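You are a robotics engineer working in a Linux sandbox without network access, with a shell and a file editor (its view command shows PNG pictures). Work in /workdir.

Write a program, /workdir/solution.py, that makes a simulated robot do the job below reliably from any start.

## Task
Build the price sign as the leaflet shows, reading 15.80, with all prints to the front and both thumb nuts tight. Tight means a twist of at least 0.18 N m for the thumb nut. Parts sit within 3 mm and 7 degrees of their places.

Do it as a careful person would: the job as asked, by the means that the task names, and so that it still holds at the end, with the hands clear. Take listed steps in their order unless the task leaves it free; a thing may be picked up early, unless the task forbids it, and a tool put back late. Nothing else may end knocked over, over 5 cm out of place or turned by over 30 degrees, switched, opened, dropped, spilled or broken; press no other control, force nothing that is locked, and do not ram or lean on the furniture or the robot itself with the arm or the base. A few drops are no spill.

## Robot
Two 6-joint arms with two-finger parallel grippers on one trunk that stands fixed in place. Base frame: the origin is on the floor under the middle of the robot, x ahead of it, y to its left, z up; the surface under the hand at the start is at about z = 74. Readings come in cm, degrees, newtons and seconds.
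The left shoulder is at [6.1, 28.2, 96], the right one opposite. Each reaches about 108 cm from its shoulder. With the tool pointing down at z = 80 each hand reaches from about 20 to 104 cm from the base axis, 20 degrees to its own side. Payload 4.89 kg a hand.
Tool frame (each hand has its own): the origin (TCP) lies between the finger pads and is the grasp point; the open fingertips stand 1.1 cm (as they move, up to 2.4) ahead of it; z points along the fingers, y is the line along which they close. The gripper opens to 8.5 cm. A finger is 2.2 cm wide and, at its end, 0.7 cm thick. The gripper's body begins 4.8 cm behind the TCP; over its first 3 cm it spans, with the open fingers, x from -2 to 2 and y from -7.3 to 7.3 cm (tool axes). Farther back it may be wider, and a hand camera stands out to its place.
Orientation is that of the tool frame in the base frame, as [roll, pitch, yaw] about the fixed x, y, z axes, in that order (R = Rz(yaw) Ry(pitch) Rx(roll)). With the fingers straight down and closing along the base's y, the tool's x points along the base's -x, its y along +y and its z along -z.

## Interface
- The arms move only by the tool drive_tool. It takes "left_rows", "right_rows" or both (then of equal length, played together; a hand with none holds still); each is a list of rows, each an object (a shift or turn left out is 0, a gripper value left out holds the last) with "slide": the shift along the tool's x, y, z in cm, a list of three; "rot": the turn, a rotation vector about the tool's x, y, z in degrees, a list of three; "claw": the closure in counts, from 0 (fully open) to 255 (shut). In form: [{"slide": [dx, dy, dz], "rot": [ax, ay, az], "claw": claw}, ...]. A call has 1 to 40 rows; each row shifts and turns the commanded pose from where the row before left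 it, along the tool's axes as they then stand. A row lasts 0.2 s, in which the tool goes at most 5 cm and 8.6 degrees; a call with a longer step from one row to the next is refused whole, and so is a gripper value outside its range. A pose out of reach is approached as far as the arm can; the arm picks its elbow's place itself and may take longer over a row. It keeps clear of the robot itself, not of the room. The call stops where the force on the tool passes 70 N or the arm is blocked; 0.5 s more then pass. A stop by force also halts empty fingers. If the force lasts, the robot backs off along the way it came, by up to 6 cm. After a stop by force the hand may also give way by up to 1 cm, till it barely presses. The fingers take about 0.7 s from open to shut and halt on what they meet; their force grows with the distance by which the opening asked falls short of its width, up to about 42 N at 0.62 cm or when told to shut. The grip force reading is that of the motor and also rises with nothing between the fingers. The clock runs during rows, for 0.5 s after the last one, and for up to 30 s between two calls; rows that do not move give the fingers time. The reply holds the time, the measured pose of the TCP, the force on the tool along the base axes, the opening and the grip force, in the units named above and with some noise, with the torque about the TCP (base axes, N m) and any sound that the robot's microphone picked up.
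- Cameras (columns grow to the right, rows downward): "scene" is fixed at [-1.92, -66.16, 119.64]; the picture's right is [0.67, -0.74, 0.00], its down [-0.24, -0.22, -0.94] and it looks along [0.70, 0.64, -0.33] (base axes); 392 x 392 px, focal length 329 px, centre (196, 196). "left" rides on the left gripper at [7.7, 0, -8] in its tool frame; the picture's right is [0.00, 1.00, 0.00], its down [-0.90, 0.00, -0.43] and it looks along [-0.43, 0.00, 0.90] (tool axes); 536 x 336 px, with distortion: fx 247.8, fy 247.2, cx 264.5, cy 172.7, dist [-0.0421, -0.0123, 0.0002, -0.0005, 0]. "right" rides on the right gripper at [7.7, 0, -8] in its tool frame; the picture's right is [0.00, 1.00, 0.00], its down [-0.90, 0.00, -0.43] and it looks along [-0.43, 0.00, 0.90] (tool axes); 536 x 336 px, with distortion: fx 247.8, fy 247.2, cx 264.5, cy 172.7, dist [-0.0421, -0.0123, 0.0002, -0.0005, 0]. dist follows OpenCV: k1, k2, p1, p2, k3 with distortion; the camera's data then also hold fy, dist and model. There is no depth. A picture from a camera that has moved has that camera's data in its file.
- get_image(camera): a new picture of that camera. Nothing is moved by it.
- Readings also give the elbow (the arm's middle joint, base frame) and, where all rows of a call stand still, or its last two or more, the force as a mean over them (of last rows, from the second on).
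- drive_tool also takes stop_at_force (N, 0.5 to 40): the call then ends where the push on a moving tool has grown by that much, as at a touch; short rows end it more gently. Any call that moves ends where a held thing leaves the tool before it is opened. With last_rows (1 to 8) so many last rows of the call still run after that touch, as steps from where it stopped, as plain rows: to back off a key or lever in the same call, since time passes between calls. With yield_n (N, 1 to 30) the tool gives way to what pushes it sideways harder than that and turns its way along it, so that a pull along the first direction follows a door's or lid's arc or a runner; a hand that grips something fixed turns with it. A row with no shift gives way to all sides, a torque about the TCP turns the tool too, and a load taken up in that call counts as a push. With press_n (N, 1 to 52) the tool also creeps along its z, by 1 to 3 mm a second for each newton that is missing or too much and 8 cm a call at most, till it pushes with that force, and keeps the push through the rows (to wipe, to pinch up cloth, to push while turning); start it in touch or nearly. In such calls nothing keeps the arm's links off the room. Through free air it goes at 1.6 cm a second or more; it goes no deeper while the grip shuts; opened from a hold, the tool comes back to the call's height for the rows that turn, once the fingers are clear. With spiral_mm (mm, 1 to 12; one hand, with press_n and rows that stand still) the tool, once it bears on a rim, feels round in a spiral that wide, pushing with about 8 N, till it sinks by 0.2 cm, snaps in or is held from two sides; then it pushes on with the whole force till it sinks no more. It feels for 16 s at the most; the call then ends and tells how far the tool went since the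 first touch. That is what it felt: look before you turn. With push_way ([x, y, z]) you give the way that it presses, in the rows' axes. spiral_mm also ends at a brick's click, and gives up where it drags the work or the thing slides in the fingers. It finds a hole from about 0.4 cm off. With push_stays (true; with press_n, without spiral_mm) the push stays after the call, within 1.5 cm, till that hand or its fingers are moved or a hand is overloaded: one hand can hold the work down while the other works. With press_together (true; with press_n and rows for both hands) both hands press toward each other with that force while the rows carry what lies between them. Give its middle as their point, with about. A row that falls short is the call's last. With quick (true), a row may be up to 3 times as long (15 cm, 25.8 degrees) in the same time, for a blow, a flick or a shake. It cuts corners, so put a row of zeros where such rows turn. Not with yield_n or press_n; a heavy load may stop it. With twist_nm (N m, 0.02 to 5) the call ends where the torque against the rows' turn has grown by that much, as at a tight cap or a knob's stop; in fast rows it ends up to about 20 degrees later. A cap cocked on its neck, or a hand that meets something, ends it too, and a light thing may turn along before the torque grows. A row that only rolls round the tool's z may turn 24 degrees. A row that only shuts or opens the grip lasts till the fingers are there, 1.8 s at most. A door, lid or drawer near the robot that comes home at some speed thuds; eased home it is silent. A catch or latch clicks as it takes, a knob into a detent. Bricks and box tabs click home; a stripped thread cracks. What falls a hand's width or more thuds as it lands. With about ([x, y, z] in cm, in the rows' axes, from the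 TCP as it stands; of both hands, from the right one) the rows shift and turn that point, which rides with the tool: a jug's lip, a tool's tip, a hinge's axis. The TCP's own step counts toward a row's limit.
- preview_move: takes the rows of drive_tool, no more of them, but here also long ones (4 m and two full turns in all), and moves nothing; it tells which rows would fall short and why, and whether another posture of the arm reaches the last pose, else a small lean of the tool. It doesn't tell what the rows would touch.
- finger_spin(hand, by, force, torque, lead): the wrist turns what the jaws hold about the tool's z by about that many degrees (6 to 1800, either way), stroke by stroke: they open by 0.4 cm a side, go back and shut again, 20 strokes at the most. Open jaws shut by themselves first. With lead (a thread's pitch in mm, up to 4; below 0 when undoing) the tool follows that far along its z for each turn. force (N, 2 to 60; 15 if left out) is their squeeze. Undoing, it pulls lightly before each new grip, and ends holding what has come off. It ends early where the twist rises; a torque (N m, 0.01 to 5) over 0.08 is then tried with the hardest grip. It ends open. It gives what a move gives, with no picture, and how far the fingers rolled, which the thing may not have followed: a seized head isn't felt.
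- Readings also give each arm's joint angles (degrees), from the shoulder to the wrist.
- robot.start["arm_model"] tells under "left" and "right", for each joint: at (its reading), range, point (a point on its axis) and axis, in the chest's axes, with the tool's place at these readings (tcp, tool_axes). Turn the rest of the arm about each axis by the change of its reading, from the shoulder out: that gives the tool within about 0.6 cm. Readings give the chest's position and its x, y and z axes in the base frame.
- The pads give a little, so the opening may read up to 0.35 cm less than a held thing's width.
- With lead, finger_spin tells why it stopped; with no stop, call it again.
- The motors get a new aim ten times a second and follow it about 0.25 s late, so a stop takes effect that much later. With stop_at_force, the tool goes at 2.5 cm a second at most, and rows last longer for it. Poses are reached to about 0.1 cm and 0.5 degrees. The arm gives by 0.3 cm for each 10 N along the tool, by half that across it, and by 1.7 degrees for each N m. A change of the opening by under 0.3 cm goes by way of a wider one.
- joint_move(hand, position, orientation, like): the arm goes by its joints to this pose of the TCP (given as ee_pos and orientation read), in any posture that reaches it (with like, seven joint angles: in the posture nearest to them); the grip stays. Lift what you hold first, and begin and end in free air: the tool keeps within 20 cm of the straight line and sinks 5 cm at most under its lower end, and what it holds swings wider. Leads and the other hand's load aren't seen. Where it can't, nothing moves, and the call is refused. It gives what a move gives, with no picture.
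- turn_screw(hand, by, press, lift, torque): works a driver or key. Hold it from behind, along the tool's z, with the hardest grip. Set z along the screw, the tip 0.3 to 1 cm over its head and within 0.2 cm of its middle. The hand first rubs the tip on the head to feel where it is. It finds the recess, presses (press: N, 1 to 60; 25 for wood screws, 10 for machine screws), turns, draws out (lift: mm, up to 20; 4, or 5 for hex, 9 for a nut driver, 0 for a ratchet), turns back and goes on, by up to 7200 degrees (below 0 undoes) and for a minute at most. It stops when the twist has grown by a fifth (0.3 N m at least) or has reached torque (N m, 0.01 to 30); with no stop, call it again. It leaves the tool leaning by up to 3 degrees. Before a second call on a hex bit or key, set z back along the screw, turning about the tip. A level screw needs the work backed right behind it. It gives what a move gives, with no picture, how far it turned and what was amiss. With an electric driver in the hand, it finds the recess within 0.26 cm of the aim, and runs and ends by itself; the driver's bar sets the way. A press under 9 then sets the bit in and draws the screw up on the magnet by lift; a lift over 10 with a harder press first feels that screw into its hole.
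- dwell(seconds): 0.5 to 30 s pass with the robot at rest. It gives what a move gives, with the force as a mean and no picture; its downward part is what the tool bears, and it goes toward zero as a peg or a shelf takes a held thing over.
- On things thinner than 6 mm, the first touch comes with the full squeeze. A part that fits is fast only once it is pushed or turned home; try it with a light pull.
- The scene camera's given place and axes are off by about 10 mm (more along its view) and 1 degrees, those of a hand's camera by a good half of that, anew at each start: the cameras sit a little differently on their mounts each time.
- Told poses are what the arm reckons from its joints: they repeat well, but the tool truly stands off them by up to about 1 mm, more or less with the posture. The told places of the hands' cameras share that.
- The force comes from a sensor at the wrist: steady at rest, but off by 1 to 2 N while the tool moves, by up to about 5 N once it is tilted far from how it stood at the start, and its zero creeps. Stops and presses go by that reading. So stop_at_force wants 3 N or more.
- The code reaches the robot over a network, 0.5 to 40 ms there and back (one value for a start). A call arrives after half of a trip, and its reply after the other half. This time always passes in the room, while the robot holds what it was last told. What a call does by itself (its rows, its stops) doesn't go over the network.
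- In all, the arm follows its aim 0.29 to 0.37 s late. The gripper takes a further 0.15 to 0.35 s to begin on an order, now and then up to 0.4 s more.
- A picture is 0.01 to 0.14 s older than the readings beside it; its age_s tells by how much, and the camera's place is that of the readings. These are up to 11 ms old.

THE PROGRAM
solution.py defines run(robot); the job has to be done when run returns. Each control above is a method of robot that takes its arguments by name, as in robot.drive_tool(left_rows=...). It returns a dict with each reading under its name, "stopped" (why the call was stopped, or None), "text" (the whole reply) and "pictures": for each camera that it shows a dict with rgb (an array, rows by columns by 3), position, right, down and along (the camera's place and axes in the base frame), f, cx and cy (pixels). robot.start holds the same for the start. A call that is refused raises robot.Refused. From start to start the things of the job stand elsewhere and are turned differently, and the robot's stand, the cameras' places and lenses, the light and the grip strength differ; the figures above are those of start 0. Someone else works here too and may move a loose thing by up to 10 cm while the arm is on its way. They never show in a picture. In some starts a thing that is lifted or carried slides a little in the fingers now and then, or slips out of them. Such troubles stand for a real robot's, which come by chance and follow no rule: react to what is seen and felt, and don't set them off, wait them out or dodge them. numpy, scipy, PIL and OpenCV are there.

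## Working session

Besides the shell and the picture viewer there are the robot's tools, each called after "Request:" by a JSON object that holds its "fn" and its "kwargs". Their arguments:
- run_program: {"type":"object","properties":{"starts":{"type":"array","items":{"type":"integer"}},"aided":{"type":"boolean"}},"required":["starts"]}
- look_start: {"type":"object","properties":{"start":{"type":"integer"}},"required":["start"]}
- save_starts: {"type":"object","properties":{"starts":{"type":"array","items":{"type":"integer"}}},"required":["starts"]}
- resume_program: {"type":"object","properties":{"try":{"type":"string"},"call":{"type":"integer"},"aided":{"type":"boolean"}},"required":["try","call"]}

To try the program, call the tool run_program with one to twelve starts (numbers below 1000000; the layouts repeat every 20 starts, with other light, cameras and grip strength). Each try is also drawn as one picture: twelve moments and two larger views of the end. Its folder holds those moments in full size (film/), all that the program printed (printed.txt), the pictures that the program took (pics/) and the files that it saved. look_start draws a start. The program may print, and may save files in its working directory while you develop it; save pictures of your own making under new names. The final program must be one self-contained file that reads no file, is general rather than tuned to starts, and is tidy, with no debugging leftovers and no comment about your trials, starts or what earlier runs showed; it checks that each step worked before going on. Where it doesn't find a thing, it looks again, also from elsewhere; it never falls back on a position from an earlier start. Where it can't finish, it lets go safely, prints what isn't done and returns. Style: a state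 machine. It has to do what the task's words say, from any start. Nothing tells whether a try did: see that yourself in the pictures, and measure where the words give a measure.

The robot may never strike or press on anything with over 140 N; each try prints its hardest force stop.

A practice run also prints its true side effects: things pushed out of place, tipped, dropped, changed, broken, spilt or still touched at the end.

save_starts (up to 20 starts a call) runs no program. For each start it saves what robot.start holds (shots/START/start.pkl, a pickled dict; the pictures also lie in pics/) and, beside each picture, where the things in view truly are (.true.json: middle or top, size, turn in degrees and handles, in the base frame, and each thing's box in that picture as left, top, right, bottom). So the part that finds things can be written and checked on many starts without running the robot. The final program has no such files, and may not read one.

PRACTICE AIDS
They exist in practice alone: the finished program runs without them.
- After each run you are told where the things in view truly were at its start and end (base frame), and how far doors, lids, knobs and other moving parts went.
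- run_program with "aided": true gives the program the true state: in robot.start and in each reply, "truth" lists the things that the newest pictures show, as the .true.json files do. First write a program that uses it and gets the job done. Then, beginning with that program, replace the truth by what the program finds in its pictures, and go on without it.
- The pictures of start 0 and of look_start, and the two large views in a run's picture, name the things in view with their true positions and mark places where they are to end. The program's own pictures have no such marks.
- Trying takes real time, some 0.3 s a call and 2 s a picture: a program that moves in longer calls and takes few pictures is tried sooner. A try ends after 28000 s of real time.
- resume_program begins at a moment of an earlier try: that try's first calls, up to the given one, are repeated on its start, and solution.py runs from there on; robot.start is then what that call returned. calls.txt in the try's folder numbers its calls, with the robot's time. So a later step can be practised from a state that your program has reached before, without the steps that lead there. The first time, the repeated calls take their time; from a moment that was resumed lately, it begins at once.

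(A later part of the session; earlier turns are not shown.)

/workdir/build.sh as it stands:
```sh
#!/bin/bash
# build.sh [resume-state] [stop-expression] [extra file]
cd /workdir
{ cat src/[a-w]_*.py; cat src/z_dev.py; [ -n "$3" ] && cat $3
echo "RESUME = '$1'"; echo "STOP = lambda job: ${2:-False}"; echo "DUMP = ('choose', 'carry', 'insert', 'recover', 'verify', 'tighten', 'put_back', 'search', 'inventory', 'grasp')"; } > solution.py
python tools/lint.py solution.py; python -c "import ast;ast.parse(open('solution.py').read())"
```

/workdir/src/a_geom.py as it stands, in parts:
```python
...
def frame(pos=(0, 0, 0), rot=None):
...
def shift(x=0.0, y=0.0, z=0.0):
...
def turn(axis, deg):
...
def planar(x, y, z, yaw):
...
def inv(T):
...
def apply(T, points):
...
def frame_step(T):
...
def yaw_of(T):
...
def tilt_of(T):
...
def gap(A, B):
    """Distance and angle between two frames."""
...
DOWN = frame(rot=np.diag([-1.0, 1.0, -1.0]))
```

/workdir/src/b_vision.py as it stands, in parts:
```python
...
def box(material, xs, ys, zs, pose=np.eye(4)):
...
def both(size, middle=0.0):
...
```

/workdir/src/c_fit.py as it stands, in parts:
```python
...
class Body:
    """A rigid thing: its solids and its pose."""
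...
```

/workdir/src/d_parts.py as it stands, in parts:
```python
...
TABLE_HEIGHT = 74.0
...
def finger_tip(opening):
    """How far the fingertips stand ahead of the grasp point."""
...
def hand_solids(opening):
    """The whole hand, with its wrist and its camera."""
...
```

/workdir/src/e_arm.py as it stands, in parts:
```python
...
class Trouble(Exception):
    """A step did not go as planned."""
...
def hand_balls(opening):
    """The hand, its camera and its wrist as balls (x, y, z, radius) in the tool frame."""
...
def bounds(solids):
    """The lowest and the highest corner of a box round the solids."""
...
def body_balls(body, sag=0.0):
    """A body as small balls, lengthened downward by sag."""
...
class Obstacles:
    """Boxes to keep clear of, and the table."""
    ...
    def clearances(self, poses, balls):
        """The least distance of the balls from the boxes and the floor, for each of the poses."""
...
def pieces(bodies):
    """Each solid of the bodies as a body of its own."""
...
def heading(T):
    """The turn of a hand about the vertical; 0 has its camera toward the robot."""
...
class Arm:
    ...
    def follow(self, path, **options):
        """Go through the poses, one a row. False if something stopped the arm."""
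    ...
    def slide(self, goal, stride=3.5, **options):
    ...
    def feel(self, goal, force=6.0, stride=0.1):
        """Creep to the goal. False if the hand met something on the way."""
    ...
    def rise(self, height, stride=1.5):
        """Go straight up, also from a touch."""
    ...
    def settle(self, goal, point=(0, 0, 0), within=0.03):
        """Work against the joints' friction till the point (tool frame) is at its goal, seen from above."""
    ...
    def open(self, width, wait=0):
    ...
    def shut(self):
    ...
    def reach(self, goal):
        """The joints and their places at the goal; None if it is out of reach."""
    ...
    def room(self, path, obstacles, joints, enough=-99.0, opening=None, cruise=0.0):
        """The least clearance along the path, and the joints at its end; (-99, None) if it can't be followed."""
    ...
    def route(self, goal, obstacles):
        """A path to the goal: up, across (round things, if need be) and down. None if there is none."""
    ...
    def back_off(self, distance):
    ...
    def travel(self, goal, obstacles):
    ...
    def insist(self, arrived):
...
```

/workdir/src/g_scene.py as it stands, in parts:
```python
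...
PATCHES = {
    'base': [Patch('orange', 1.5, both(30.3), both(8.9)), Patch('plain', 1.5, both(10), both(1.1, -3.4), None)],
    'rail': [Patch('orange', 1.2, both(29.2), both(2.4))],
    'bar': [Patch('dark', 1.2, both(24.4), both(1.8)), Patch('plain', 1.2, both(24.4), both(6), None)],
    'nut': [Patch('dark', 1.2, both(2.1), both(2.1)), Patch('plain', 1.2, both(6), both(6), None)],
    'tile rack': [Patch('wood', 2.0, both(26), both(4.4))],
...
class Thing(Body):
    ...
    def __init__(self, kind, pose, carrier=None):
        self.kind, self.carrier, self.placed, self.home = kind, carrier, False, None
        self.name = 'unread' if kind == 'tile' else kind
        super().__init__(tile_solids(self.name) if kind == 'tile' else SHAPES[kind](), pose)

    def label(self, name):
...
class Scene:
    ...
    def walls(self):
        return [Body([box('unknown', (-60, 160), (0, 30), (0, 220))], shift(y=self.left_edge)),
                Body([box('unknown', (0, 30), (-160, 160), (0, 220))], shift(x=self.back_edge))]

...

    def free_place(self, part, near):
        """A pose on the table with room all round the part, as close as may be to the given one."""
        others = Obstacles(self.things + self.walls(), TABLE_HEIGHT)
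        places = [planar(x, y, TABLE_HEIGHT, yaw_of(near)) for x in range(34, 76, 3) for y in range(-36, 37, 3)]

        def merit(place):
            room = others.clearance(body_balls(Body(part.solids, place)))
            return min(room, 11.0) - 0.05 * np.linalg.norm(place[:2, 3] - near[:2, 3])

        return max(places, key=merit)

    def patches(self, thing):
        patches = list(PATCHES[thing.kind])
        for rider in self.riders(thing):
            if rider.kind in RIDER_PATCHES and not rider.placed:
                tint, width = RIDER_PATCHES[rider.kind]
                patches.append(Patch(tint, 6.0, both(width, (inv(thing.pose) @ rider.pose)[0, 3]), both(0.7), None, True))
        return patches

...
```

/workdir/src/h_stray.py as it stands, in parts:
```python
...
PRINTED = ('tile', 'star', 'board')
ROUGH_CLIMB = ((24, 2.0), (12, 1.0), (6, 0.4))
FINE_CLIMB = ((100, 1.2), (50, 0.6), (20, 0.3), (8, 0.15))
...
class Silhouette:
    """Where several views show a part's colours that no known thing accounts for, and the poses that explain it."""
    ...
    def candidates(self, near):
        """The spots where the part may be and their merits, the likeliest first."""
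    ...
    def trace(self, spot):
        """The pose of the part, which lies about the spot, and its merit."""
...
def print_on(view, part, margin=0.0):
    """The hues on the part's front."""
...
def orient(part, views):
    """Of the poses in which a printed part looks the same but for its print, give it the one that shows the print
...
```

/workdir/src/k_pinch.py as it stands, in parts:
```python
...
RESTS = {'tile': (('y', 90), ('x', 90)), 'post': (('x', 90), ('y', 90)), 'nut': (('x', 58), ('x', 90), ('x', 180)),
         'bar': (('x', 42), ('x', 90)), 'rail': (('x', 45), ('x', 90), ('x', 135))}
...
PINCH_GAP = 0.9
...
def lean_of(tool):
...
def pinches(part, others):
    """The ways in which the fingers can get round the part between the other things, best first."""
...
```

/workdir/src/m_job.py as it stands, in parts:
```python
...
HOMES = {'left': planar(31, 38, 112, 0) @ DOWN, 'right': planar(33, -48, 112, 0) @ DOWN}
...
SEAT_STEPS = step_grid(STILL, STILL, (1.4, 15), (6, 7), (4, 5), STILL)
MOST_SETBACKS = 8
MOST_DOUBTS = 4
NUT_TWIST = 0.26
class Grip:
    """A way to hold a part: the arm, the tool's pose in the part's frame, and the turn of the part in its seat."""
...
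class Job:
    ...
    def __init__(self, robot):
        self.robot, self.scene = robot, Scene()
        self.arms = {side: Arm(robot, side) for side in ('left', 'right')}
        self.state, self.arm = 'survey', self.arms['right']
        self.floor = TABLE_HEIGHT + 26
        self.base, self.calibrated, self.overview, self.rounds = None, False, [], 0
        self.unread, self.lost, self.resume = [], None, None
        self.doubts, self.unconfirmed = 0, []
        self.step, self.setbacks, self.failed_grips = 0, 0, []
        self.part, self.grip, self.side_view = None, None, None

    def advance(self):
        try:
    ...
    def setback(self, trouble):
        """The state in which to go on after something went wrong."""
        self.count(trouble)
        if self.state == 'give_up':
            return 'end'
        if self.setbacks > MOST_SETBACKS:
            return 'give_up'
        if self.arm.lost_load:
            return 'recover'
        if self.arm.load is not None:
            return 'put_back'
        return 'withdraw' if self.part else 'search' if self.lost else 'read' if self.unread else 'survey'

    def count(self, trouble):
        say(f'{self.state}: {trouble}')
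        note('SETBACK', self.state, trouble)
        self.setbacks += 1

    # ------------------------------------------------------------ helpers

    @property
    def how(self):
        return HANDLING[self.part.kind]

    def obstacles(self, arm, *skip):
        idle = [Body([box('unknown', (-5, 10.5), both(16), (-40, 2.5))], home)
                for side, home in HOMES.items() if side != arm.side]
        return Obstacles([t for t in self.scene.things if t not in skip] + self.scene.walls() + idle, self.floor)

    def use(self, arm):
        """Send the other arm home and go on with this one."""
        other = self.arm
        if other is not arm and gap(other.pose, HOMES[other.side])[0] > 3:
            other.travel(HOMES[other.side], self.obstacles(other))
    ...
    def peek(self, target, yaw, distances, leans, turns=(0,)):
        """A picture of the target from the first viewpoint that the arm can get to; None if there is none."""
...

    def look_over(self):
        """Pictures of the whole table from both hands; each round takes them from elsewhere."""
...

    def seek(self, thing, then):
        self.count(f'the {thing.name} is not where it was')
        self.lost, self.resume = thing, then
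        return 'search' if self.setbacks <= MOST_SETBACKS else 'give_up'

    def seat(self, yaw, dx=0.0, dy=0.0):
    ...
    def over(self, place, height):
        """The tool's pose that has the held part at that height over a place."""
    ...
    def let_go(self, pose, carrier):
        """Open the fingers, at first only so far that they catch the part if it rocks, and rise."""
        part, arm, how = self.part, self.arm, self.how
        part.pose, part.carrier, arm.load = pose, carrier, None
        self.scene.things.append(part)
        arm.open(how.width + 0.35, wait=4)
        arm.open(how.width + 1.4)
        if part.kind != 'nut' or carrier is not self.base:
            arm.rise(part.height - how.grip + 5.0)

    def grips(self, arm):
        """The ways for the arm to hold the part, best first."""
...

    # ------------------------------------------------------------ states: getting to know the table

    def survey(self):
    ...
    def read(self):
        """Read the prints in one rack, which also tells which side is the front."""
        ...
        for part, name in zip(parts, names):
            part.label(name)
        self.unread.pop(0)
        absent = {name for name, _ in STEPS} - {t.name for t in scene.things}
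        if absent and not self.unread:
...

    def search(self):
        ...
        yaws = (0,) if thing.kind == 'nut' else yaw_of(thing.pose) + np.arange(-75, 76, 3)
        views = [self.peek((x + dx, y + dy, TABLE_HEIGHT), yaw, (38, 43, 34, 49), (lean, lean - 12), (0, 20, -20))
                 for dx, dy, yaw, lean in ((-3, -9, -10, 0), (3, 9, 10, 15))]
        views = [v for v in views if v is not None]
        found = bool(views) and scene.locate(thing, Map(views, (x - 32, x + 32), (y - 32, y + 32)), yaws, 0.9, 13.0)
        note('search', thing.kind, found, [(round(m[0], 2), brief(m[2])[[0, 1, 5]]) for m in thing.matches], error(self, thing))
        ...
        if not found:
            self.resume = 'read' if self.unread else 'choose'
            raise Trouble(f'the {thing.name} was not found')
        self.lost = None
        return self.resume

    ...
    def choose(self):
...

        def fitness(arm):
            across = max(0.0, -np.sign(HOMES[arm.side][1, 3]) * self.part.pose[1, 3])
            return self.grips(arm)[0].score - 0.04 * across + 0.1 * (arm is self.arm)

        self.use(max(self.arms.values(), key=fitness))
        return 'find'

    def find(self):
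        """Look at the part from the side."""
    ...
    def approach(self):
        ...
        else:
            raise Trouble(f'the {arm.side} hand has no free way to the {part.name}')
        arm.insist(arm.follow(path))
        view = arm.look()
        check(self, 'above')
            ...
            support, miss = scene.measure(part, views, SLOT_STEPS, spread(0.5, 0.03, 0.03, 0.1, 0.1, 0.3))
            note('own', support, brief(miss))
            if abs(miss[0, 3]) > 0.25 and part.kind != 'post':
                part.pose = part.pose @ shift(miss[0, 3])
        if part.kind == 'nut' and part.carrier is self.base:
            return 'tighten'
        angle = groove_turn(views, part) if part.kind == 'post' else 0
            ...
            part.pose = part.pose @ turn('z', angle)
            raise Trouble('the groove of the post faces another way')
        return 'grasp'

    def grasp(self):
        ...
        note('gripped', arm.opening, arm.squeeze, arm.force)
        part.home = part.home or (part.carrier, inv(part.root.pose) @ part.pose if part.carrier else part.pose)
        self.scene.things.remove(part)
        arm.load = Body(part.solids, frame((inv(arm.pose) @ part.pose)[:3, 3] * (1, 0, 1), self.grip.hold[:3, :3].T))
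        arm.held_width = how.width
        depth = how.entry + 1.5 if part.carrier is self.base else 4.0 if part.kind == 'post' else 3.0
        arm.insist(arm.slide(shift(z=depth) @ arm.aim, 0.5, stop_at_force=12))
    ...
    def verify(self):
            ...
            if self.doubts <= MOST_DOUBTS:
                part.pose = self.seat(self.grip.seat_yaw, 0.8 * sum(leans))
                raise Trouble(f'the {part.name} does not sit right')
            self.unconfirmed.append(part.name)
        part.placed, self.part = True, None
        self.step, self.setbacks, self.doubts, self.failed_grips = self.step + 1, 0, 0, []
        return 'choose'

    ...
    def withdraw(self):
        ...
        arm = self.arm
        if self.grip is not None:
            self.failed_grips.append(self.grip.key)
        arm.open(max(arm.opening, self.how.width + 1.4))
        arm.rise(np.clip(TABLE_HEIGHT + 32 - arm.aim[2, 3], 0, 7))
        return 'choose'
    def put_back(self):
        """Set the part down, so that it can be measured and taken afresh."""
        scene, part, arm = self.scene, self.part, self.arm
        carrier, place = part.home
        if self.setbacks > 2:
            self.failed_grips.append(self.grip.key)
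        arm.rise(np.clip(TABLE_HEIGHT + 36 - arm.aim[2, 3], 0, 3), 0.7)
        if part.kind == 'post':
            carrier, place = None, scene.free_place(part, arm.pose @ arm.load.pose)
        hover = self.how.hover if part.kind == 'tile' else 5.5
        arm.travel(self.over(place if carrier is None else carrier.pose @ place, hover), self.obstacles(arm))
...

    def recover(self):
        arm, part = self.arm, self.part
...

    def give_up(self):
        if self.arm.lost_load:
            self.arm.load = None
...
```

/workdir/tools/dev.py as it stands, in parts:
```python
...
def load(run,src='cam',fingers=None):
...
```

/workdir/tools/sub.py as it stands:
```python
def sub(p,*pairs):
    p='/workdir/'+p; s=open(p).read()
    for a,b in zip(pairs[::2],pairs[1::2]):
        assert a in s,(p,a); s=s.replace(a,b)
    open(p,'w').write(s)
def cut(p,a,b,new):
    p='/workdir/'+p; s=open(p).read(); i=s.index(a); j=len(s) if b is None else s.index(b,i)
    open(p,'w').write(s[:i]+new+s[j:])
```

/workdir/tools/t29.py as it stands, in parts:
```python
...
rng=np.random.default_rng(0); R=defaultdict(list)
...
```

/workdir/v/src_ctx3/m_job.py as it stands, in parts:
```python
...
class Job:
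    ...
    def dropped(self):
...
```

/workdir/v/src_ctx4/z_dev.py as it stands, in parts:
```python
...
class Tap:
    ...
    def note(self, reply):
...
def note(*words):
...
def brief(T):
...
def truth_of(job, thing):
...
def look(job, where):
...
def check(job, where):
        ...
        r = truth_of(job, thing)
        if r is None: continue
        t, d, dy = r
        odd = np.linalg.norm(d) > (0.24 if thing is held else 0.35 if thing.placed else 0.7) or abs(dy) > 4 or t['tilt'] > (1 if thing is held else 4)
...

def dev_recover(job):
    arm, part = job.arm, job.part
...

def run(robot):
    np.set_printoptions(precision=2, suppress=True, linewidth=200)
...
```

```bash
cd /workdir; python - <<'EOF'
exec(open('/workdir/tools/sub.py').read())
sub('src/g_scene.py',
"""        self.kind, self.carrier, self.placed, self.home = kind, carrier, False, None
""","""        self.kind, self.carrier, self.home, self.print = kind, carrier, None, None
        self.placed, self.astray = False, False
""",
"""    @property
    def root(self):""","""    @property
    def middle(self):
        return apply(self.pose, np.mean(bounds(self.solids), 0))

    @property
    def root(self):""",
"""        return [Body([box('unknown', (-60, 160), (0, 30), (0, 220))], shift(y=self.left_edge)),
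""","""        \"\"\"The walls, and the robot's own trunk.\"\"\"
        return [Body([box('unknown', (-30, 13), both(90), (0, 98))], np.eye(4)),
                Body([box('unknown', (-60, 160), (0, 30), (0, 220))], shift(y=self.left_edge)),
""")
cut('src/g_scene.py',"    def free_place(self","    def patches(self",'''    def free_places(self, part, rest, near):
        """Poses of a part that rests that way on the table with room all round; the best and nearest first."""
        others, places = Obstacles(self.things + self.walls(), 0), []
        rest = shift(*-apply(rest, np.mean(bounds(part.solids), 0))[:2]) @ rest
        spots = np.array([shift(x, y) for x in range(37, 74, 3) for y in range(-36, 37, 3)])
        for yaw in range(0, 360, 30):
            pose = turn('z', yaw) @ rest
            balls = body_balls(Body(part.solids, pose))
            rooms = others.clearances(spots, balls[np.linspace(0, len(balls) - 1, 12).astype(int)])
            merits = np.minimum(rooms, 12) - 0.05 * np.linalg.norm(spots[:, :2, 3] - near[:2, 3], axis=1)
            places += [(merits[k] - 0.01 * gap(pose, near)[1], spots[k] @ pose) for k in np.argsort(-merits)[:40:8]]
        return [pose for _, pose in sorted(places, key=lambda place: -place[0])]

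''')
sub('src/m_job.py',
"MOST_SETBACKS = 8\n","MOST_SETBACKS = 12\nMOST_PINCHES = 12\n",
"""        self.part, self.grip, self.side_view = None, None, None
""","""        self.part, self.grip, self.side_view = None, None, None
        self.leads, self.false_leads, self.pinch, self.pinched, self.giver = [], [], None, [], None
""",
"""        if self.arm.load is not None:
            return 'put_back'
""","""        if self.arm.load is not None:
            return 'set_down' if self.pinch else 'put_back'
""",
"""        self.count(f'the {thing.name} is not where it was')
        self.lost, self.resume = thing, then
""","""        if thing is self.part and (thing.astray or thing.kind not in PATCHES):
            thing.astray = True
            raise Trouble(f'the {thing.name} is not where it was')
        self.count(f'the {thing.name} is not where it was')
        self.lost, self.resume = thing, then
""",
"""        part, arm, how = self.part, self.arm, self.how
        part.pose, part.carrier, arm.load = pose, carrier, None
        self.scene.things.append(part)
        arm.open(how.width + 0.35, wait=4)
        arm.open(how.width + 1.4)
        if part.kind != 'nut' or carrier is not self.base:
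            arm.rise(part.height - how.grip + 5.0)
""","""        part, arm, width = self.part, self.arm, self.arm.held_width
        part.pose, part.carrier, arm.load = pose, carrier, None
        self.scene.things.append(part)
        arm.open(width + 0.35, wait=4)
        arm.open(width + (PINCH_GAP if self.pinch else 1.4))
        if self.pinch or lean_of(arm.pose) > 30:
            arm.back_off(6.0)
        elif part.kind != 'nut' or carrier is not self.base:
            arm.rise(part.height - self.how.grip + 5.0)
""",
"""            part.label(name)
""","""            part.label(name)
            part.print = print_on(view, part)
""",
"""            self.resume = 'read' if self.unread else 'choose'
""","""            self.resume = 'read' if self.unread else 'choose'
            if thing is self.part:
                thing.astray, self.lost = True, None
""",
"""
        def fitness(arm):
            across = max(0.0, -np.sign(HOMES[arm.side][1, 3]) * self.part.pose[1, 3])
            return self.grips(arm)[0].score - 0.04 * across + 0.1 * (arm is self.arm)

        self.use(max(self.arms.values(), key=fitness))
        return 'find'
""","""        if self.giver is not None:
            return 'hand_over'
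        if self.part.astray:
            return 'recover'
        self.use(self.best_arm())
        return 'find'
""",
"""    # ------------------------------------------------------------ states: getting to know the table
""","""    def best_arm(self):
        def fitness(arm):
            across = max(0.0, -np.sign(HOMES[arm.side][1, 3]) * self.part.pose[1, 3])
            return self.grips(arm)[0].score - 0.04 * across + 0.1 * (arm is self.arm)

        return max(self.arms.values(), key=fitness)

    def near_seat(self, reach):
        return np.linalg.norm(self.part.pose[:2, 3] - self.seat(0)[:2, 3]) < reach

    # ------------------------------------------------------------ states: getting to know the table
""",
"""        else:
            raise Trouble(f'the {arm.side} hand has no free way to the {part.name}')
""","""        else:
            part.astray |= self.setbacks > 1
            raise Trouble(f'the {arm.side} hand has no free way to the {part.name}')
""",
"""            note('own', support, brief(miss))
""","""            note('own', support, brief(miss))
            if support < 0.3 and self.setbacks:
                part.astray = True
                return self.seek(part, 'choose')
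""",
"""            raise Trouble('the groove of the post faces another way')
""","""            self.count('the groove of the post faces another way')
            return 'approach' if self.setbacks <= MOST_SETBACKS else 'give_up'
""",
"""        part.home = part.home or (part.carrier, inv(part.root.pose) @ part.pose if part.carrier else part.pose)
""","""        if part.home is None and not part.astray:
            part.home = part.carrier, inv(part.root.pose) @ part.pose if part.carrier else part.pose
        part.astray = False
""",
"""        depth = how.entry + 1.5 if part.carrier is self.base else""","""        depth = how.entry + 1.5 if self.near_seat(1.5) else""",
"""                part.pose = self.seat(self.grip.seat_yaw, 0.8 * sum(leans))
""","""                part.pose = self.seat(self.grip.seat_yaw, 0.8 * sum(leans))
                part.astray = share < 0.35 or offset > 1.0
""",
"""        self.step, self.setbacks, self.doubts, self.failed_grips = self.step + 1, 0, 0, []
""","""        self.step, self.setbacks, self.doubts = self.step + 1, 0, 0
        self.failed_grips, self.false_leads, self.pinched = [], [], []
""",
"""        if self.grip is not None:
            self.failed_grips.append(self.grip.key)
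        arm.open(max(arm.opening, self.how.width + 1.4))
""","""        if self.grip is not None:
            self.failed_grips.append(self.grip.key)
        arm.open(max(arm.opening + 0.6, self.how.width + 1.4))
""",
"""        carrier, place = part.home
""","",
"""        if part.kind == 'post':
            carrier, place = None, scene.free_place(part, arm.pose @ arm.load.pose)
""","""        if part.kind == 'post' or part.home is None:
            carrier, place = None, scene.free_places(part, shift(z=TABLE_HEIGHT), arm.pose @ arm.load.pose)[0]
        else:
            carrier, place = part.home
""",
"""        if self.arm.load is not None:
            self.put_back()
""","""        if self.arm.load is not None:
            self.set_down() if self.pinch else self.put_back()
""")
cut('src/m_job.py',"    def recover(self):","    def give_up(self):","")
s=open('/workdir/src/m_job.py').read(); i=s.index("\n    def give_up(self):")
open('/workdir/src/m_job.py','w').write(s[:i])
open('/workdir/src/p_end.py','w').write("\n    # ------------------------------------------------------------ states: ending\n"+s[i:])
cut('src/z_dev.py',"def dev_recover(job):","def run(robot):","")
EOF
cat > src/n_rescue.py <<'EOF'

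    # ------------------------------------------------------------ states: a part that has fallen

    def recover(self):
        """Look from high up for a part that has slipped out or is not where it should be."""
        scene, arm, part, how = self.scene, self.arm, self.part, self.how
        if arm.load is not None:
            part.pose, arm.load = arm.pose @ arm.load.pose, None
        if part in scene.things:
            scene.things.remove(part)
        part.carrier, part.astray, self.pinch, self.grip = None, True, None, None
        self.floor = TABLE_HEIGHT + max(12, how.seat + how.entry + part.height + 2)
        arm.slide(shift(z=np.clip(self.floor + 4 - arm.aim[2, 3], 0.5, 10)) @ arm.aim, 1.5, stop_at_force=30)
        arm.open(8.5)
        near = part.middle
        searches = [self.wide_views(near)]
        if self.false_leads:
            self.look_over()
            searches.append(self.overview)
        leads = [lead for views in searches if views for lead in Silhouette(part, views, scene).candidates(near)]
        note('leads', *[np.r_[spot, merit] for spot, merit in leads])

        def promise(lead):
            spot, merit = lead
            followed = sum(np.linalg.norm(spot - old) < 4 for old in self.false_leads)
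            return merit - 0.005 * np.linalg.norm(spot[:2] - near[:2]) - 0.15 * followed

        self.leads = [spot for spot, _ in sorted(leads, key=promise, reverse=True)[:2]] + [near]
        return 'examine'

    def examine(self):
        """Follow the next lead, and measure from close by how the part lies."""
        scene, part = self.scene, self.part
        if not self.leads:
            raise Trouble(f'the {part.name} was not found')
        spot, size = self.leads.pop(0), np.ptp(bounds(part.solids), axis=0).max()
        if abs(spot[1]) > 14:
            self.use(self.arms['left' if spot[1] > 0 else 'right'])
        self.floor = max(TABLE_HEIGHT + 10, spot[2] + min(size / 2, spot[2] - TABLE_HEIGHT) + 3)
        self.arm.open(8.5)
        distances = max(20, 1.2 * size) + np.array([0, 4, 9, 15])
        views = [self.peek(spot, yaw, distances, (0, 12), (0, 25, -25, 50, -50)) for yaw in (-100, 0, 100)]
        views = [v for v in views if v is not None]
        pose, merit = Silhouette(part, views, scene).trace(spot) if len(views) > 1 else (None, 0.0)
        note('merit', len(views), merit)
        if merit < LEAST_MERIT - 0.01 * len(self.false_leads):
            self.false_leads.append(spot)
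            return 'examine'
        part.pose = pose
        if part.kind == 'bar' and tilt_of(pose) > 90:
            part.pose = pose @ shift(z=1.4) @ turn('x', 180)
        oriented = part.kind not in PRINTED or orient(part, views)
        if not oriented and abs(pose[2, 1]) < 0.8:
            fronts = [self.peek(part.middle, heading(pose) + more, distances + 4, (-22, -12, 0), (0, 20, -20, 40, -40))
                      for more in (90, -90)]
            oriented = orient(part, [v for v in fronts if v is not None])
        scene.things.append(part)
        self.floor, self.side_view, self.oriented = TABLE_HEIGHT, views[len(views) // 2], oriented
        traced(self, oriented)
        if part.kind == 'nut' and tilt_of(pose) < 10 and self.near_seat(0.4):
            part.pose, part.carrier, part.astray = self.seat(0), self.base, False
            return 'choose'
        if oriented and tilt_of(part.pose) < 4 and len(self.failed_grips) < 4:
            part.pose = planar(*part.pose[:3, 3], yaw_of(part.pose))
            arm = self.best_arm()
            if self.grips(arm)[0].room > 0.3:
                self.use(arm)
                return 'approach'
        return 'rescue'

    def fits_sign(self, arm, pinch):
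        """Whether the arm can put the part in its place while it holds it that way."""
        tool = self.seat(0) @ pinch.hold
        there = arm.reach(tool)
        if there is None or lean_of(tool) > 50 or arm.reach(shift(z=self.how.hover + 2) @ tool) is None:
            return False
        return arm.room([tool], self.obstacles(arm, self.part), there[0], opening=pinch.opening)[0] > 0.5

    def plan_pinch(self):
        """The best pinch that an arm has a free way to, the arm, and its path to just short of the pinch."""
        scene, part, options = self.scene, self.part, []
        others = [t for t in scene.things if t is not part]
        fine = Obstacles(pieces(others) + scene.walls(), TABLE_HEIGHT)
        for pinch, arm in product(pinches(part, others + scene.walls())[:150], self.arms.values()):
            tool = part.pose @ pinch.hold
            tried = sum(gap(tool, old)[0] < 1.5 and gap(tool, old)[1] < 40 for old in self.pinched)
            across = max(0.0, -np.sign(HOMES[arm.side][1, 3]) * tool[1, 3])
            worth = pinch.merit - 0.4 * tried - 0.01 * across + 0.05 * (arm is self.arm)
            if part.kind not in RESTS:
                worth += 0.6 * (self.oriented and self.fits_sign(arm, pinch)) + 0.5 * leaves_room(part, pinch)
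            options.append((worth, pinch, arm, tool))
        for _, pinch, arm, tool in sorted(options, key=lambda option: -option[0]):
            there, start = arm.reach(tool), tool @ shift(z=-6)
            if there is not None and arm.reach(shift(z=6) @ tool) is not None and \
                    arm.room([tool, start], fine, there[0], opening=pinch.opening)[0] > -0.05:
                path = arm.route(start, self.obstacles(arm))
                if path is not None:
                    return pinch, arm
        return None, self.arm

    def rescue(self):
        """Pinch the part as it lies, and lift it."""
        part = self.part
        if len(self.pinched) >= MOST_PINCHES:
            return 'give_up'
        self.arm.open(4.0)
        pinch, arm = self.plan_pinch()
        if pinch is None:
            return 'nudge'
        self.use(arm)
        tool = part.pose @ pinch.hold
        self.pinched.append(tool)
        note('pinch', arm.side, pinch.width, pinch.merit, 'lean', lean_of(tool), lean_of(pinch.rest @ pinch.hold), 'rest', tilt_of(pinch.rest), pinch.drop)
        arm.open(pinch.opening)
        arm.travel(tool @ shift(z=-6), self.obstacles(arm))
        arm.insist(arm.slide(tool @ shift(z=-2), 1.0, stop_at_force=8))
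        arm.settle(tool @ shift(z=-2), within=0.06)
        if not arm.feel(arm.aim @ shift(z=2)):
            arm.insist(gap(arm.pose, tool)[0] < 0.5)
            arm.back_off(finger_tip(pinch.width) - finger_tip(pinch.opening) + 0.03)
        arm.shut()
        note('pinched', arm.opening, arm.squeeze, arm.force, brief(inv(tool) @ arm.pose))
        if abs(arm.opening - pinch.width) > 0.4 + 0.05 * pinch.width:
            raise Trouble(f'the fingers did not close on the {part.name}')
        self.scene.things.remove(part)
        self.pinch, arm.held_width = pinch, pinch.width
        arm.load = Body(part.solids, frame((inv(arm.pose) @ part.pose)[:3, 3], pinch.hold[:3, :3].T))
        arm.load.pose[1, 3] = inv(pinch.hold)[1, 3]
        arm.insist(arm.slide(shift(z=5) @ arm.aim, 0.5, stop_at_force=15))
        look(self, 'lifted')
        if part.kind in RESTS:
            return 'set_down'
        if self.oriented and self.fits_sign(arm, pinch):
            self.pinch, self.grip, part.astray = None, Grip(arm, 0, 0, 0, 0), False
            return 'carry'
        return 'hand_over'

    def set_down(self):
        """Bring the pinched part to its rest at a free place."""
        scene, part, arm, pinch = self.scene, self.part, self.arm, self.pinch
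        obstacles = self.obstacles(arm)
        for place in scene.free_places(part, pinch.rest, arm.pose @ arm.load.pose):
            goal = self.over(place, pinch.drop)
            there = arm.reach(goal)
            if there is not None and arm.room([shift(z=2.5) @ goal], obstacles, there[0])[0] > 0.3:
                path = arm.route(shift(z=4.5) @ goal, obstacles)
                if path is not None:
                    break
        else:
            raise Trouble(f'the {arm.side} arm has no free way to a free place')
        arm.insist(arm.follow(path))
        if arm.slide(shift(z=1.5) @ goal, 0.5, stop_at_force=8):
            arm.settle(shift(z=1.5) @ goal, within=0.2)
            arm.feel(shift(z=-1.5 - 0.6 * (pinch.drop == 0)) @ arm.aim, 5.0)
        note('set', str(arm.stopped)[:20], arm.force, brief(inv(place) @ arm.pose @ arm.load.pose))
        look(self, 'set')
        self.let_go(place, None)
        arm.travel(shift(z=9) @ arm.aim, self.obstacles(arm))
        scene.things.remove(part)
        self.pinch, self.leads = None, [part.middle]
        return 'examine'

    def nudge(self):
        return 'give_up'

    def hand_over(self):
        return 'give_up'
EOF
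python - <<'EOF'
exec(open('/workdir/tools/sub.py').read())
sub('src/h_stray.py',"ROUGH_CLIMB =","LEAST_MERIT = 0.58\nROUGH_CLIMB =")
sub('src/m_job.py',
"""        self.leads, self.false_leads, self.pinch, self.pinched, self.giver = [], [], None, [], None
""","""        self.leads, self.false_leads, self.oriented = [], [], False
        self.pinch, self.pinched, self.giver = None, [], None
""",
"""        views = [self.peek((x + dx, y + dy, TABLE_HEIGHT), yaw, (38, 43, 34, 49), (lean, lean - 12), (0, 20, -20))
                 for dx, dy, yaw, lean in ((-3, -9, -10, 0), (3, 9, 10, 15))]
        views = [v for v in views if v is not None]
""","""        views = self.wide_views((x, y))
""",
"""    def look_over(self):""","""    def wide_views(self, spot):
        views = [self.peek((spot[0] + dx, spot[1] + dy, TABLE_HEIGHT), yaw, (38, 43, 34, 49, 54), (lean, lean - 12),
                           (0, 20, -20)) for dx, dy, yaw, lean in ((-3, -9, -10, 0), (3, 9, 10, 15))]
        return [v for v in views if v is not None]

    def look_over(self):""")
s=open('/workdir/src/k_pinch.py').read()
s+='''

def leaves_room(part, pinch):
    """Whether a second hand could take the part by its top while it is pinched."""
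    hand = Obstacles(pieces([Body(hand_solids(pinch.opening), pinch.hold)]), -99)
    return hand.clearances(np.array([planar(0, 0, part.height, yaw) @ DOWN for yaw in (0, 180)]), hand_balls(2.0)).max() > 0.5
'''
open('/workdir/src/k_pinch.py','w').write(s)
sub('src/z_dev.py',"def run(robot):",'''def traced(job, oriented):
    t = truth_of(job, job.part)
    line = f'TRACED {job.robot.calls} {job.part.name} at {np.round(job.part.middle, 1)} tilt {tilt_of(job.part.pose):.0f} {oriented}'
    if t: line += f' err {np.round(np.array(t[0]["centre"]) - job.part.middle, 2)} tilt {t[0]["tilt"]}'
    note(line); print(line)


def run(robot):''')
sub('src/m_job.py',"        note('SETBACK', self.state, trouble)\n","        note('SETBACK', self.state, trouble)\n")
EOF
cat > drops.py <<'EOF'


_Job = Job
DROP_KINDS = ('tile', 'post', 'nut', 'bar', 'rail')


class Job(_Job):
    """emulated slips"""
    def carry(self):
        if not hasattr(self, 'rng'):
            self.rng, self.dropped = np.random.default_rng(int(abs(self.robot.start['right_ee_pos'][0] * 100))), set()
        first = self.step not in self.dropped
        self.dropped.add(self.step)
        if not first or self.part.kind not in DROP_KINDS or self.rng.random() > (0.5 if self.part.kind == 'tile' else 0.7):
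            return _Job.carry(self)
        arm = self.arm
        path = arm.route(self.over(self.seat(self.grip.seat_yaw), self.how.hover), self.obstacles(arm))
        if path is None:
            raise Trouble('no way')
        rows = []
        k = int(self.rng.integers(1, max(2, len(path) - 2)))
        for T in path[:k + 3][:39]:
            step = frame_step(inv(arm.aim) @ T)
            rows.append({'slide': step[:3].tolist(), 'rot': np.degrees(step[3:]).tolist()})
            arm.aim = T
        rows[min(k, len(rows) - 1)]['claw'] = int((8.53 - self.how.width - 1.5) / 0.0334)
        arm.read(self.robot.drive_tool(**{f'{arm.side}_rows': rows})); arm.aim = arm.pose
        print('DROP', self.robot.calls, self.part.name); note('DROP', self.part.name)
        return 'recover'
EOF
./build.sh "" False drops.py | grep -v "unused local"; grep -n "DUMP" build.sh; cat tools/t29.py | head -30
```

```text
5:echo "RESUME = '$1'"; echo "STOP = lambda job: ${2:-False}"; echo "DUMP = ('choose', 'carry', 'insert', 'recover', 'verify', 'tighten', 'put_back', 'search', 'inventory', 'grasp')"; } > solution.py
exec(open('/workdir/tools/dev.py').read())
from collections import defaultdict
rng=np.random.default_rng(0); R=defaultdict(list)
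def resolid(job):
    for t in job.scene.things: t.solids=tile_solids(t.name) if t.kind=='tile' else SHAPES[t.kind]()
for run in sys.argv[1:]:
    job0,V=fullviews(run)
    for f in sorted(glob.glob(f'runs/{run}/state_grasp_*.pkl')):
        n=int(f.split('_')[-1][:-4]); job=undump(f,FakeTap()); resolid(job); part=job.part; S=job.scene
        a=[v for v in V if v.call<=n and v.label.startswith('find')][-1]; b=[v for v in V if v.call<=n and v.label.startswith('approach')][-1]
        ts=truths(b,part.name) or truths(a,part.name)
        if not ts: continue
        was=part.root.pose
        S.move(part.root,was@planar(*rng.normal(0,.3,2),0,rng.normal(0,1.5)))
        s1=S.refine(part.root,[a],1.2)
        body=S.whole(part.root); a.slip=np.eye(4); b.slip=np.eye(4)
        fit=Fit([a,b],{body:spread(1,1,.05,.1,.1,3)},S.around(part.root),slip=POSE_DOUBT,reaches=(5,3,2.5))
        s2=[fit.support(body,v) for v in (a,b)]
        told=b.tool@inv(b.slip)@inv(b.tool)@body.pose; S.move(part.root,planar(*told[:3,3],yaw_of(told)))
        t=min(ts,key=lambda t:np.linalg.norm(np.array(t['centre'][:2])-part.pose[:2,3])); e=(inv(part.pose)@true_pose(t)); a.slip=np.eye(4); b.slip=np.eye(4)
        false=[]
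        for k in range(2):
            d=rng.uniform(2.5,9); ang=rng.uniform(0,6.28)
            S.move(part.root,was@planar(d*np.cos(ang),d*np.sin(ang),0,rng.normal(0,8))); sf=S.refine(part.root,[a],1.2)
            false.append(sf if gap(was,part.root.pose)[0]>.5 else 0)
        R[part.kind].append([s1,*s2,e[0,3],e[1,3],0 if part.kind=='nut' else wrap(yaw_of(e),180),max(false)])
for k,r in R.items():
    r=np.array(r); print(f'{k:6s} n={len(r):2d} find min {r[:,0].min():.2f} med {np.median(r[:,0]):.2f} | both min {r[:,1].min():.2f} {r[:,2].min():.2f} | rms x {np.sqrt((r[:,3]**2).mean()):.3f} y {np.sqrt((r[:,4]**2).mean()):.3f} yaw {np.sqrt((r[:,5]**2).mean()):.2f} max {np.abs(r[:,3:5]).max():.2f} | false',np.sort(r[:,6])[::-1][:4].round(2))
```

```bash
cd /workdir; python - <<'EOF'
exec(open('/workdir/tools/sub.py').read())
sub('src/n_rescue.py',
"""        tool = part.pose @ pinch.hold
        self.pinched.append(tool)
""","""        tool = part.pose @ pinch.hold
        direct = part.kind not in RESTS and self.oriented and self.fits_sign(arm, pinch)
        self.pinched.append(tool)
""",
"""        if part.kind in RESTS:
            return 'set_down'
        if self.oriented and self.fits_sign(arm, pinch):
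""","""        if direct:
""",
"""            return 'carry'
        return 'hand_over'
""","""            return 'carry'
        return 'set_down' if part.kind in RESTS else 'hand_over'
""")
sub('src/z_dev.py',"        if r is None: continue\n","        if r is None or thing.astray: continue\n")
sub('build.sh',"'grasp')","'grasp', 'rescue', 'examine', 'set_down', 'hand_over', 'nudge')")
EOF
./build.sh "" False drops.py | grep -v "unused local"; ls runs | grep 023; time python tools/t29.py 023_start60 023_start61 023_start62 023_start65 2>&1 | tail -9
```

```text
023_start54
023_start55
023_start56
023_start57
023_start60
023_start61
023_start62
023_start63
023_start64
023_start65
023_start66
023_start67
Traceback (most recent call last):
  File "/workdir/tools/t29.py", line 1, in <module>
    exec(open('/workdir/tools/dev.py').read())
    ~~~~^^^^^^^^^^^^^^^^^^^^^^^^^^^^^^^^^^^^^^
  File "<string>", line 4, in <module>
  File "/workdir/src/n_rescue.py", line 4
    def recover(self):
IndentationError: unexpected indent
real	0m0.624s
user	0m0.675s
sys	0m0.078s
```

```bash
cd /workdir; cat tools/dev.py
```

```text
import pickle,sys,glob,os,time
import numpy as np,cv2
np.set_printoptions(precision=3,suppress=True,linewidth=200)
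for f in sorted(glob.glob('/workdir/src/[a-w]_*.py')): exec(compile(open(f).read(),f,'exec'))
_a=np.radians(25.45)
NOM=frame((7.7,0,-8),np.array([[0,1,0],[-np.cos(_a),0,-np.sin(_a)],[-np.sin(_a),0,np.cos(_a)]]).T)
def campose(p):
    return frame(p['position'],Rotation.from_matrix(np.column_stack([p['right'],p['down'],p['along']])).as_matrix())
def toolpose(r,h): return frame(r[h+'_ee_pos'],Rotation.from_euler('xyz',r[h+'_orientation'],degrees=True).as_matrix())
def crude_fingers(o):
    return [box('unknown',(-1.6,1.8),(s*(o/2-0.4),s*(o/2+1.9)),(-4,2.9-1.2*(o/8.5)**2)) for s in(-1,1)]+[box('unknown',(-2.2,2.2),(s*(o/2-0.4),s*7.6),(-8,-0.6-1.2*(o/8.5)**2)) for s in(-1,1)]
def load(run,src='cam',fingers=None):
    L=pickle.load(open(f'/workdir/runs/{run}/log.pkl','rb')); cams={};V={}
    for name,h,r,p in L:
        if h=='scene': continue
        cams.setdefault(h,Camera(p,NOM.copy()))
        T=campose(p)@inv(NOM) if src=='cam' or h+'_ee_pos' not in r else toolpose(r,h)
        V[name]=View(cams[h],p['rgb'],T,(fingers or crude_fingers)(r.get(h+'_opening',8.5))); V[name].reading=r; V[name].hand=h
    return cams,V
def draw(view,edges,s=3,crop=None,gamma=0.8):
    im=cv2.resize((255*(view.rgb[...,::-1]/255)**gamma).astype(np.uint8),None,fx=s,fy=s,interpolation=cv2.INTER_CUBIC)
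    for e in edges:
        if e.view is not view or not len(e.points): continue
        at,_=e.project(); m=e.misses()
        for p,mm,st in zip(at,m,e.strength):
            c=(0,255,0) if abs(mm)<0.4 and st>.15 else (255,255,0) if abs(mm)<0.8 and st>.15 else (255,0,255) if st>.15 else (255,0,0)
            cv2.circle(im,tuple(np.round(((p+0.5)*s-0.5)*8).astype(int)),8,c,-1,cv2.LINE_AA,3)
    if crop is not None: x0,y0,x1,y1=crop; im=im[y0*s:y1*s,x0*s:x1*s]
    return im
def rectify(view,T,xs,ys,res=40):
    x=np.arange(xs[0],xs[1],1/res);y=np.arange(ys[1],ys[0],-1/res)
    P=np.stack([*np.meshgrid(x,y),np.zeros((len(y),len(x)))],-1)
    return view.sample(view.pixels(apply(T,P)))
def tile_imgs(ims,cols):
    h=max(i.shape[0] for i in ims); w=max(i.shape[1] for i in ims); rows=(len(ims)+cols-1)//cols
    M=np.zeros((rows*h,cols*w,3),np.uint8)
    for k,i in enumerate(ims):
        r,c=divmod(k,cols); M[r*h:r*h+i.shape[0],c*w:c*w+i.shape[1]]=i
    return M
def geofit(edges,make,p0,free,sig=None):
    """refine named geometry params together with nothing else (poses fixed)"""
    from scipy.optimize import least_squares
    S0=make(p0); loc=[]
    for e in edges:
        l=np.zeros_like(e.points)
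        for k in np.unique(e.owner): m=e.owner==k; l[m]=apply(inv(S0[k].pose),e.points[m])/S0[k].half
        loc.append(l)
    def setp(x):
        p={**p0,**dict(zip(free,x))}; S=make(p)
        for e,l in zip(edges,loc):
            for k in np.unique(e.owner): m=e.owner==k; e.points[m]=apply(S[k].pose,l[m]*S[k].half)
        return p
    x0=np.array([p0[k] for k in free])
    def res(x):
        setp(x); return np.concatenate([e.misses()*np.sqrt(e.strength) for e in edges if len(e.points)]+[(x-x0)*3])
    r=least_squares(res,x0,loss='cauchy',f_scale=0.4,diff_step=1e-4,max_nfev=15)
    return setp(r.x)
def bundle(F,makers,p0,free,sig=0.3,lens=None,iters=4):
    """joint refinement of the Fit's unknowns and geometry params. makers: {body: fn(p)->solids}"""
    edges=[e for e in F.edges if len(e.points)]
    loc={}
    for e in edges:
        if e.body in makers:
            S0=e.body.solids; l=np.zeros_like(e.points)
            for k in np.unique(e.owner): m=e.owner==k; l[m]=apply(inv(S0[k].pose),e.points[m])/S0[k].half
            loc[id(e)]=l
    def setp(p):
        for b,mk in makers.items(): b.solids=mk(p)
        for e in edges:
            if id(e) in loc:
                S=e.body.solids
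                for k in np.unique(e.owner): m=e.owner==k; e.points[m]=apply(S[k].pose,loc[id(e)][m]*S[k].half)
        for c,(f0,c0) in (lens or {}).items():
            c.focal=f0*(1+p['df']/100); c.centre=c0+np.array([p['dcx'],p['dcy']])*10
    p=dict(p0); n=6*len(F.unknowns); st=np.concatenate([e.strength for e in edges])
    for it in range(iters):
        setp(p); r=np.concatenate([e.misses() for e in edges]); J=np.zeros((len(r),n+len(free))); o=0
        for e in edges:
            sl=slice(o,o+len(e.points)); o+=len(e.points)
            for k,(thing,_,_) in enumerate(F.unknowns):
                if thing is e.body: J[sl,6*k:6*k+6]=e.slopes(inv(e.view.pose)@e.body.pose)
                elif thing is e.view.camera: J[sl,6*k:6*k+6]=-e.slopes(np.eye(4))
                elif thing is e.view: J[sl,6*k:6*k+6]=-e.slopes(inv(e.view.camera.mount))
        for j,name in enumerate(free):
            setp({**p,name:p[name]+1e-3}); J[:,n+j]=(np.concatenate([e.misses() for e in edges])-r)*1e3
        w=st/(1+(r/0.6)**2)**2/0.36; H=J.T@(J*w[:,None]); g=J.T@(r*w)
        for k,(thing,name,al) in enumerate(F.unknowns):
            i=np.arange(6*k,6*k+6); H[i,i]+=1/al**2; g[i]+=frame_step(inv(F.priors[k])@getattr(thing,name))/al**2
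        for j,name in enumerate(free): H[n+j,n+j]+=1/sig**2; g[n+j]+=(p[name]-p0[name])/sig**2
        d=-np.linalg.solve(H,g)
        for k,(thing,name,_) in enumerate(F.unknowns): setattr(thing,name,getattr(thing,name)@step_frame(d[6*k:6*k+6]))
        for j,name in enumerate(free): p[name]+=d[n+j]
    setp(p); return p
def mad(F): return round(float(np.median(np.abs(np.concatenate([e.misses()[e.strength>.3] for e in F.edges if len(e.points)])))),3)
def show(p): return {k:round(float(v),3) for k,v in p.items()}
def mnt(c): return np.r_[c.mount[:3,3],np.degrees(frame_step(inv(NOM)@c.mount)[3:])]
M12={'right':[7.744,.448,-8.017,-.007,-.148,-.47],'left':[7.957,.208,-8.119,-.541,.681,-.134]}
def setmount(cams,M=M12):
    for h,c in cams.items(): c.mount=frame(M[h][:3],NOM[:3,:3]@Rotation.from_rotvec(M[h][3:],degrees=True).as_matrix())
def gridimg(im,xs,ys,res,gain=1.0,gamma=0.8,label=''):
    M=(255*np.clip(im*gain/255,0,1)**gamma).astype(np.uint8)[...,::-1].copy()
    for X in np.arange(np.ceil(xs[0]),xs[1]): u=int((X-xs[0])*res); cv2.line(M,(u,0),(u,10),(255,0,0)); cv2.putText(M,str(int(X)),(u-4,22),0,.4,(255,0,0))
    for Y in np.arange(np.ceil(ys[0]),ys[1]): v=int((ys[1]-Y)*res); cv2.line(M,(0,v),(10,v),(255,0,0)); cv2.putText(M,str(int(Y)),(12,v+4),0,.4,(255,0,0))
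    cv2.putText(M,label,(30,M.shape[0]-6),0,.45,(0,255,0)); return M
def rect(v,T,xs,ys,res,**k): return gridimg(rectify(v,T,xs,ys,res),xs,ys,res,**k)
UP=turn('x',90)
exec(compile(open('/workdir/src/z_dev.py').read(),'z_dev','exec'))
class FakeTap:
    seen={}
def state(run,pat='last'):
    f=sorted(glob.glob(f'/workdir/runs/{run}/state_{pat}*.pkl'))[0]; return undump(f,FakeTap())
def loadrun(run,job=None):
    """[(call,label,side,view,truth)] for each hand picture of a dev run"""
    job=job or state(run); L=pickle.load(open(f'/workdir/runs/{run}/log.pkl','rb'))
    gets=[l for l in L if l[1]=='get_image']; pics=sorted(glob.glob(f'/workdir/runs/{run}/pics/*.png'),key=lambda f:int(os.path.basename(f).split('_')[0]))[-len(gets):]
    last=None; out=[]; k=0
    for l in L:
        if l[1]!='get_image':
            if 'left_ee_pos' in l[4]: last=l[4]
            continue
        f=pics[k]; k+=1; h=l[3]['camera']
        if h=='scene' or last is None: continue
        v=View(job.arms[h].camera,cv2.imread(f)[...,::-1],toolpose(last,h),finger_solids(last[h+'_opening'])); v.call,v.label,v.side,v.truth,v.opening,v.file=l[0],l[2],h,l[4].get('truth'),last[h+'_opening'],f
        out.append(v)
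    return out
import json
def start_truth(s):
    T={}
    for c in ('scene','right','left'):
        for t in json.load(open(f'/workdir/shots/{s%20}/pics/000_{c}.true.json'))['things']: T[(t['name'],tuple(t['centre']))]=t
    out={}
    for (n,_),t in T.items():
        if n in TRUE_NAMES: out.setdefault(TRUE_NAMES[n],[]).append(true_pose(t))
    return out
def survey_views(run):
    V=[v for v in loadrun(run) if v.label.startswith('survey')][:6]
    for h in ('left','right'):
        W=[v for v in V if v.side==h]
        for v in W: v.rgb=cv2.imread(v.file)[...,::-1].astype(np.float32)
        g=PALETTE[TABLE]/table_colour(W)
        for v in W: v.rgb=(v.rgb*g).astype(np.float32)
    return V
def fullviews(run):
    job=state(run); V=loadrun(run,job)
    for v in V: v.rgb=cv2.imread(v.file)[...,::-1]*v.camera.gain
    return job,V
def truths(v,name):
    tr=v.truth
    if isinstance(tr,dict): tr=tr.get('things',[])
    return [t for t in tr or [] if TRUE_NAMES.get(t['name'])==name]
```

```bash
cd /workdir; python - <<'EOF'
exec(open('/workdir/tools/sub.py').read())
sub('tools/dev.py',"for f in sorted(glob.glob('/workdir/src/[a-w]_*.py')): exec(compile(open(f).read(),f,'exec'))",
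"open('/tmp/all.py','w').write(''.join(open(f).read() for f in sorted(glob.glob('/workdir/src/[a-w]_*.py')))); exec(compile(open('/tmp/all.py').read(),'/tmp/all.py','exec'))")
EOF
time python tools/t29.py 023_start60 023_start61 023_start62 023_start65 2>&1 | tail -9
```

```text
tile   n=24 find min 0.55 med 0.64 | both min 0.55 0.77 | rms x 0.074 y 0.057 yaw 0.49 max 0.18 | false [0.39 0.31 0.24 0.24]
post   n= 8 find min 0.70 med 0.76 | both min 0.70 0.70 | rms x 0.053 y 0.042 yaw 0.45 max 0.08 | false [0.23 0.23 0.19 0.19]
bar    n= 5 find min 0.86 med 0.87 | both min 0.86 0.75 | rms x 0.049 y 0.058 yaw 0.45 max 0.10 | false [0.18 0.16 0.14 0.07]
board  n= 4 find min 0.69 med 0.69 | both min 0.69 0.82 | rms x 0.032 y 0.048 yaw 0.33 max 0.08 | false [0.25 0.17 0.15 0.05]
rail   n= 4 find min 0.60 med 0.65 | both min 0.60 0.94 | rms x 0.072 y 0.032 yaw 0.36 max 0.13 | false [0.09 0.06 0.05 0.05]
nut    n= 4 find min 0.92 med 0.93 | both min 0.91 0.88 | rms x 0.037 y 0.054 yaw 0.00 max 0.10 | false [0.45 0.2  0.11 0.01]
star   n= 2 find min 0.87 med 0.89 | both min 0.87 0.91 | rms x 0.040 y 0.051 yaw 0.16 max 0.06 | false [0.25 0.16]
real	0m15.172s
user	0m22.447s
sys	0m0.477s
```

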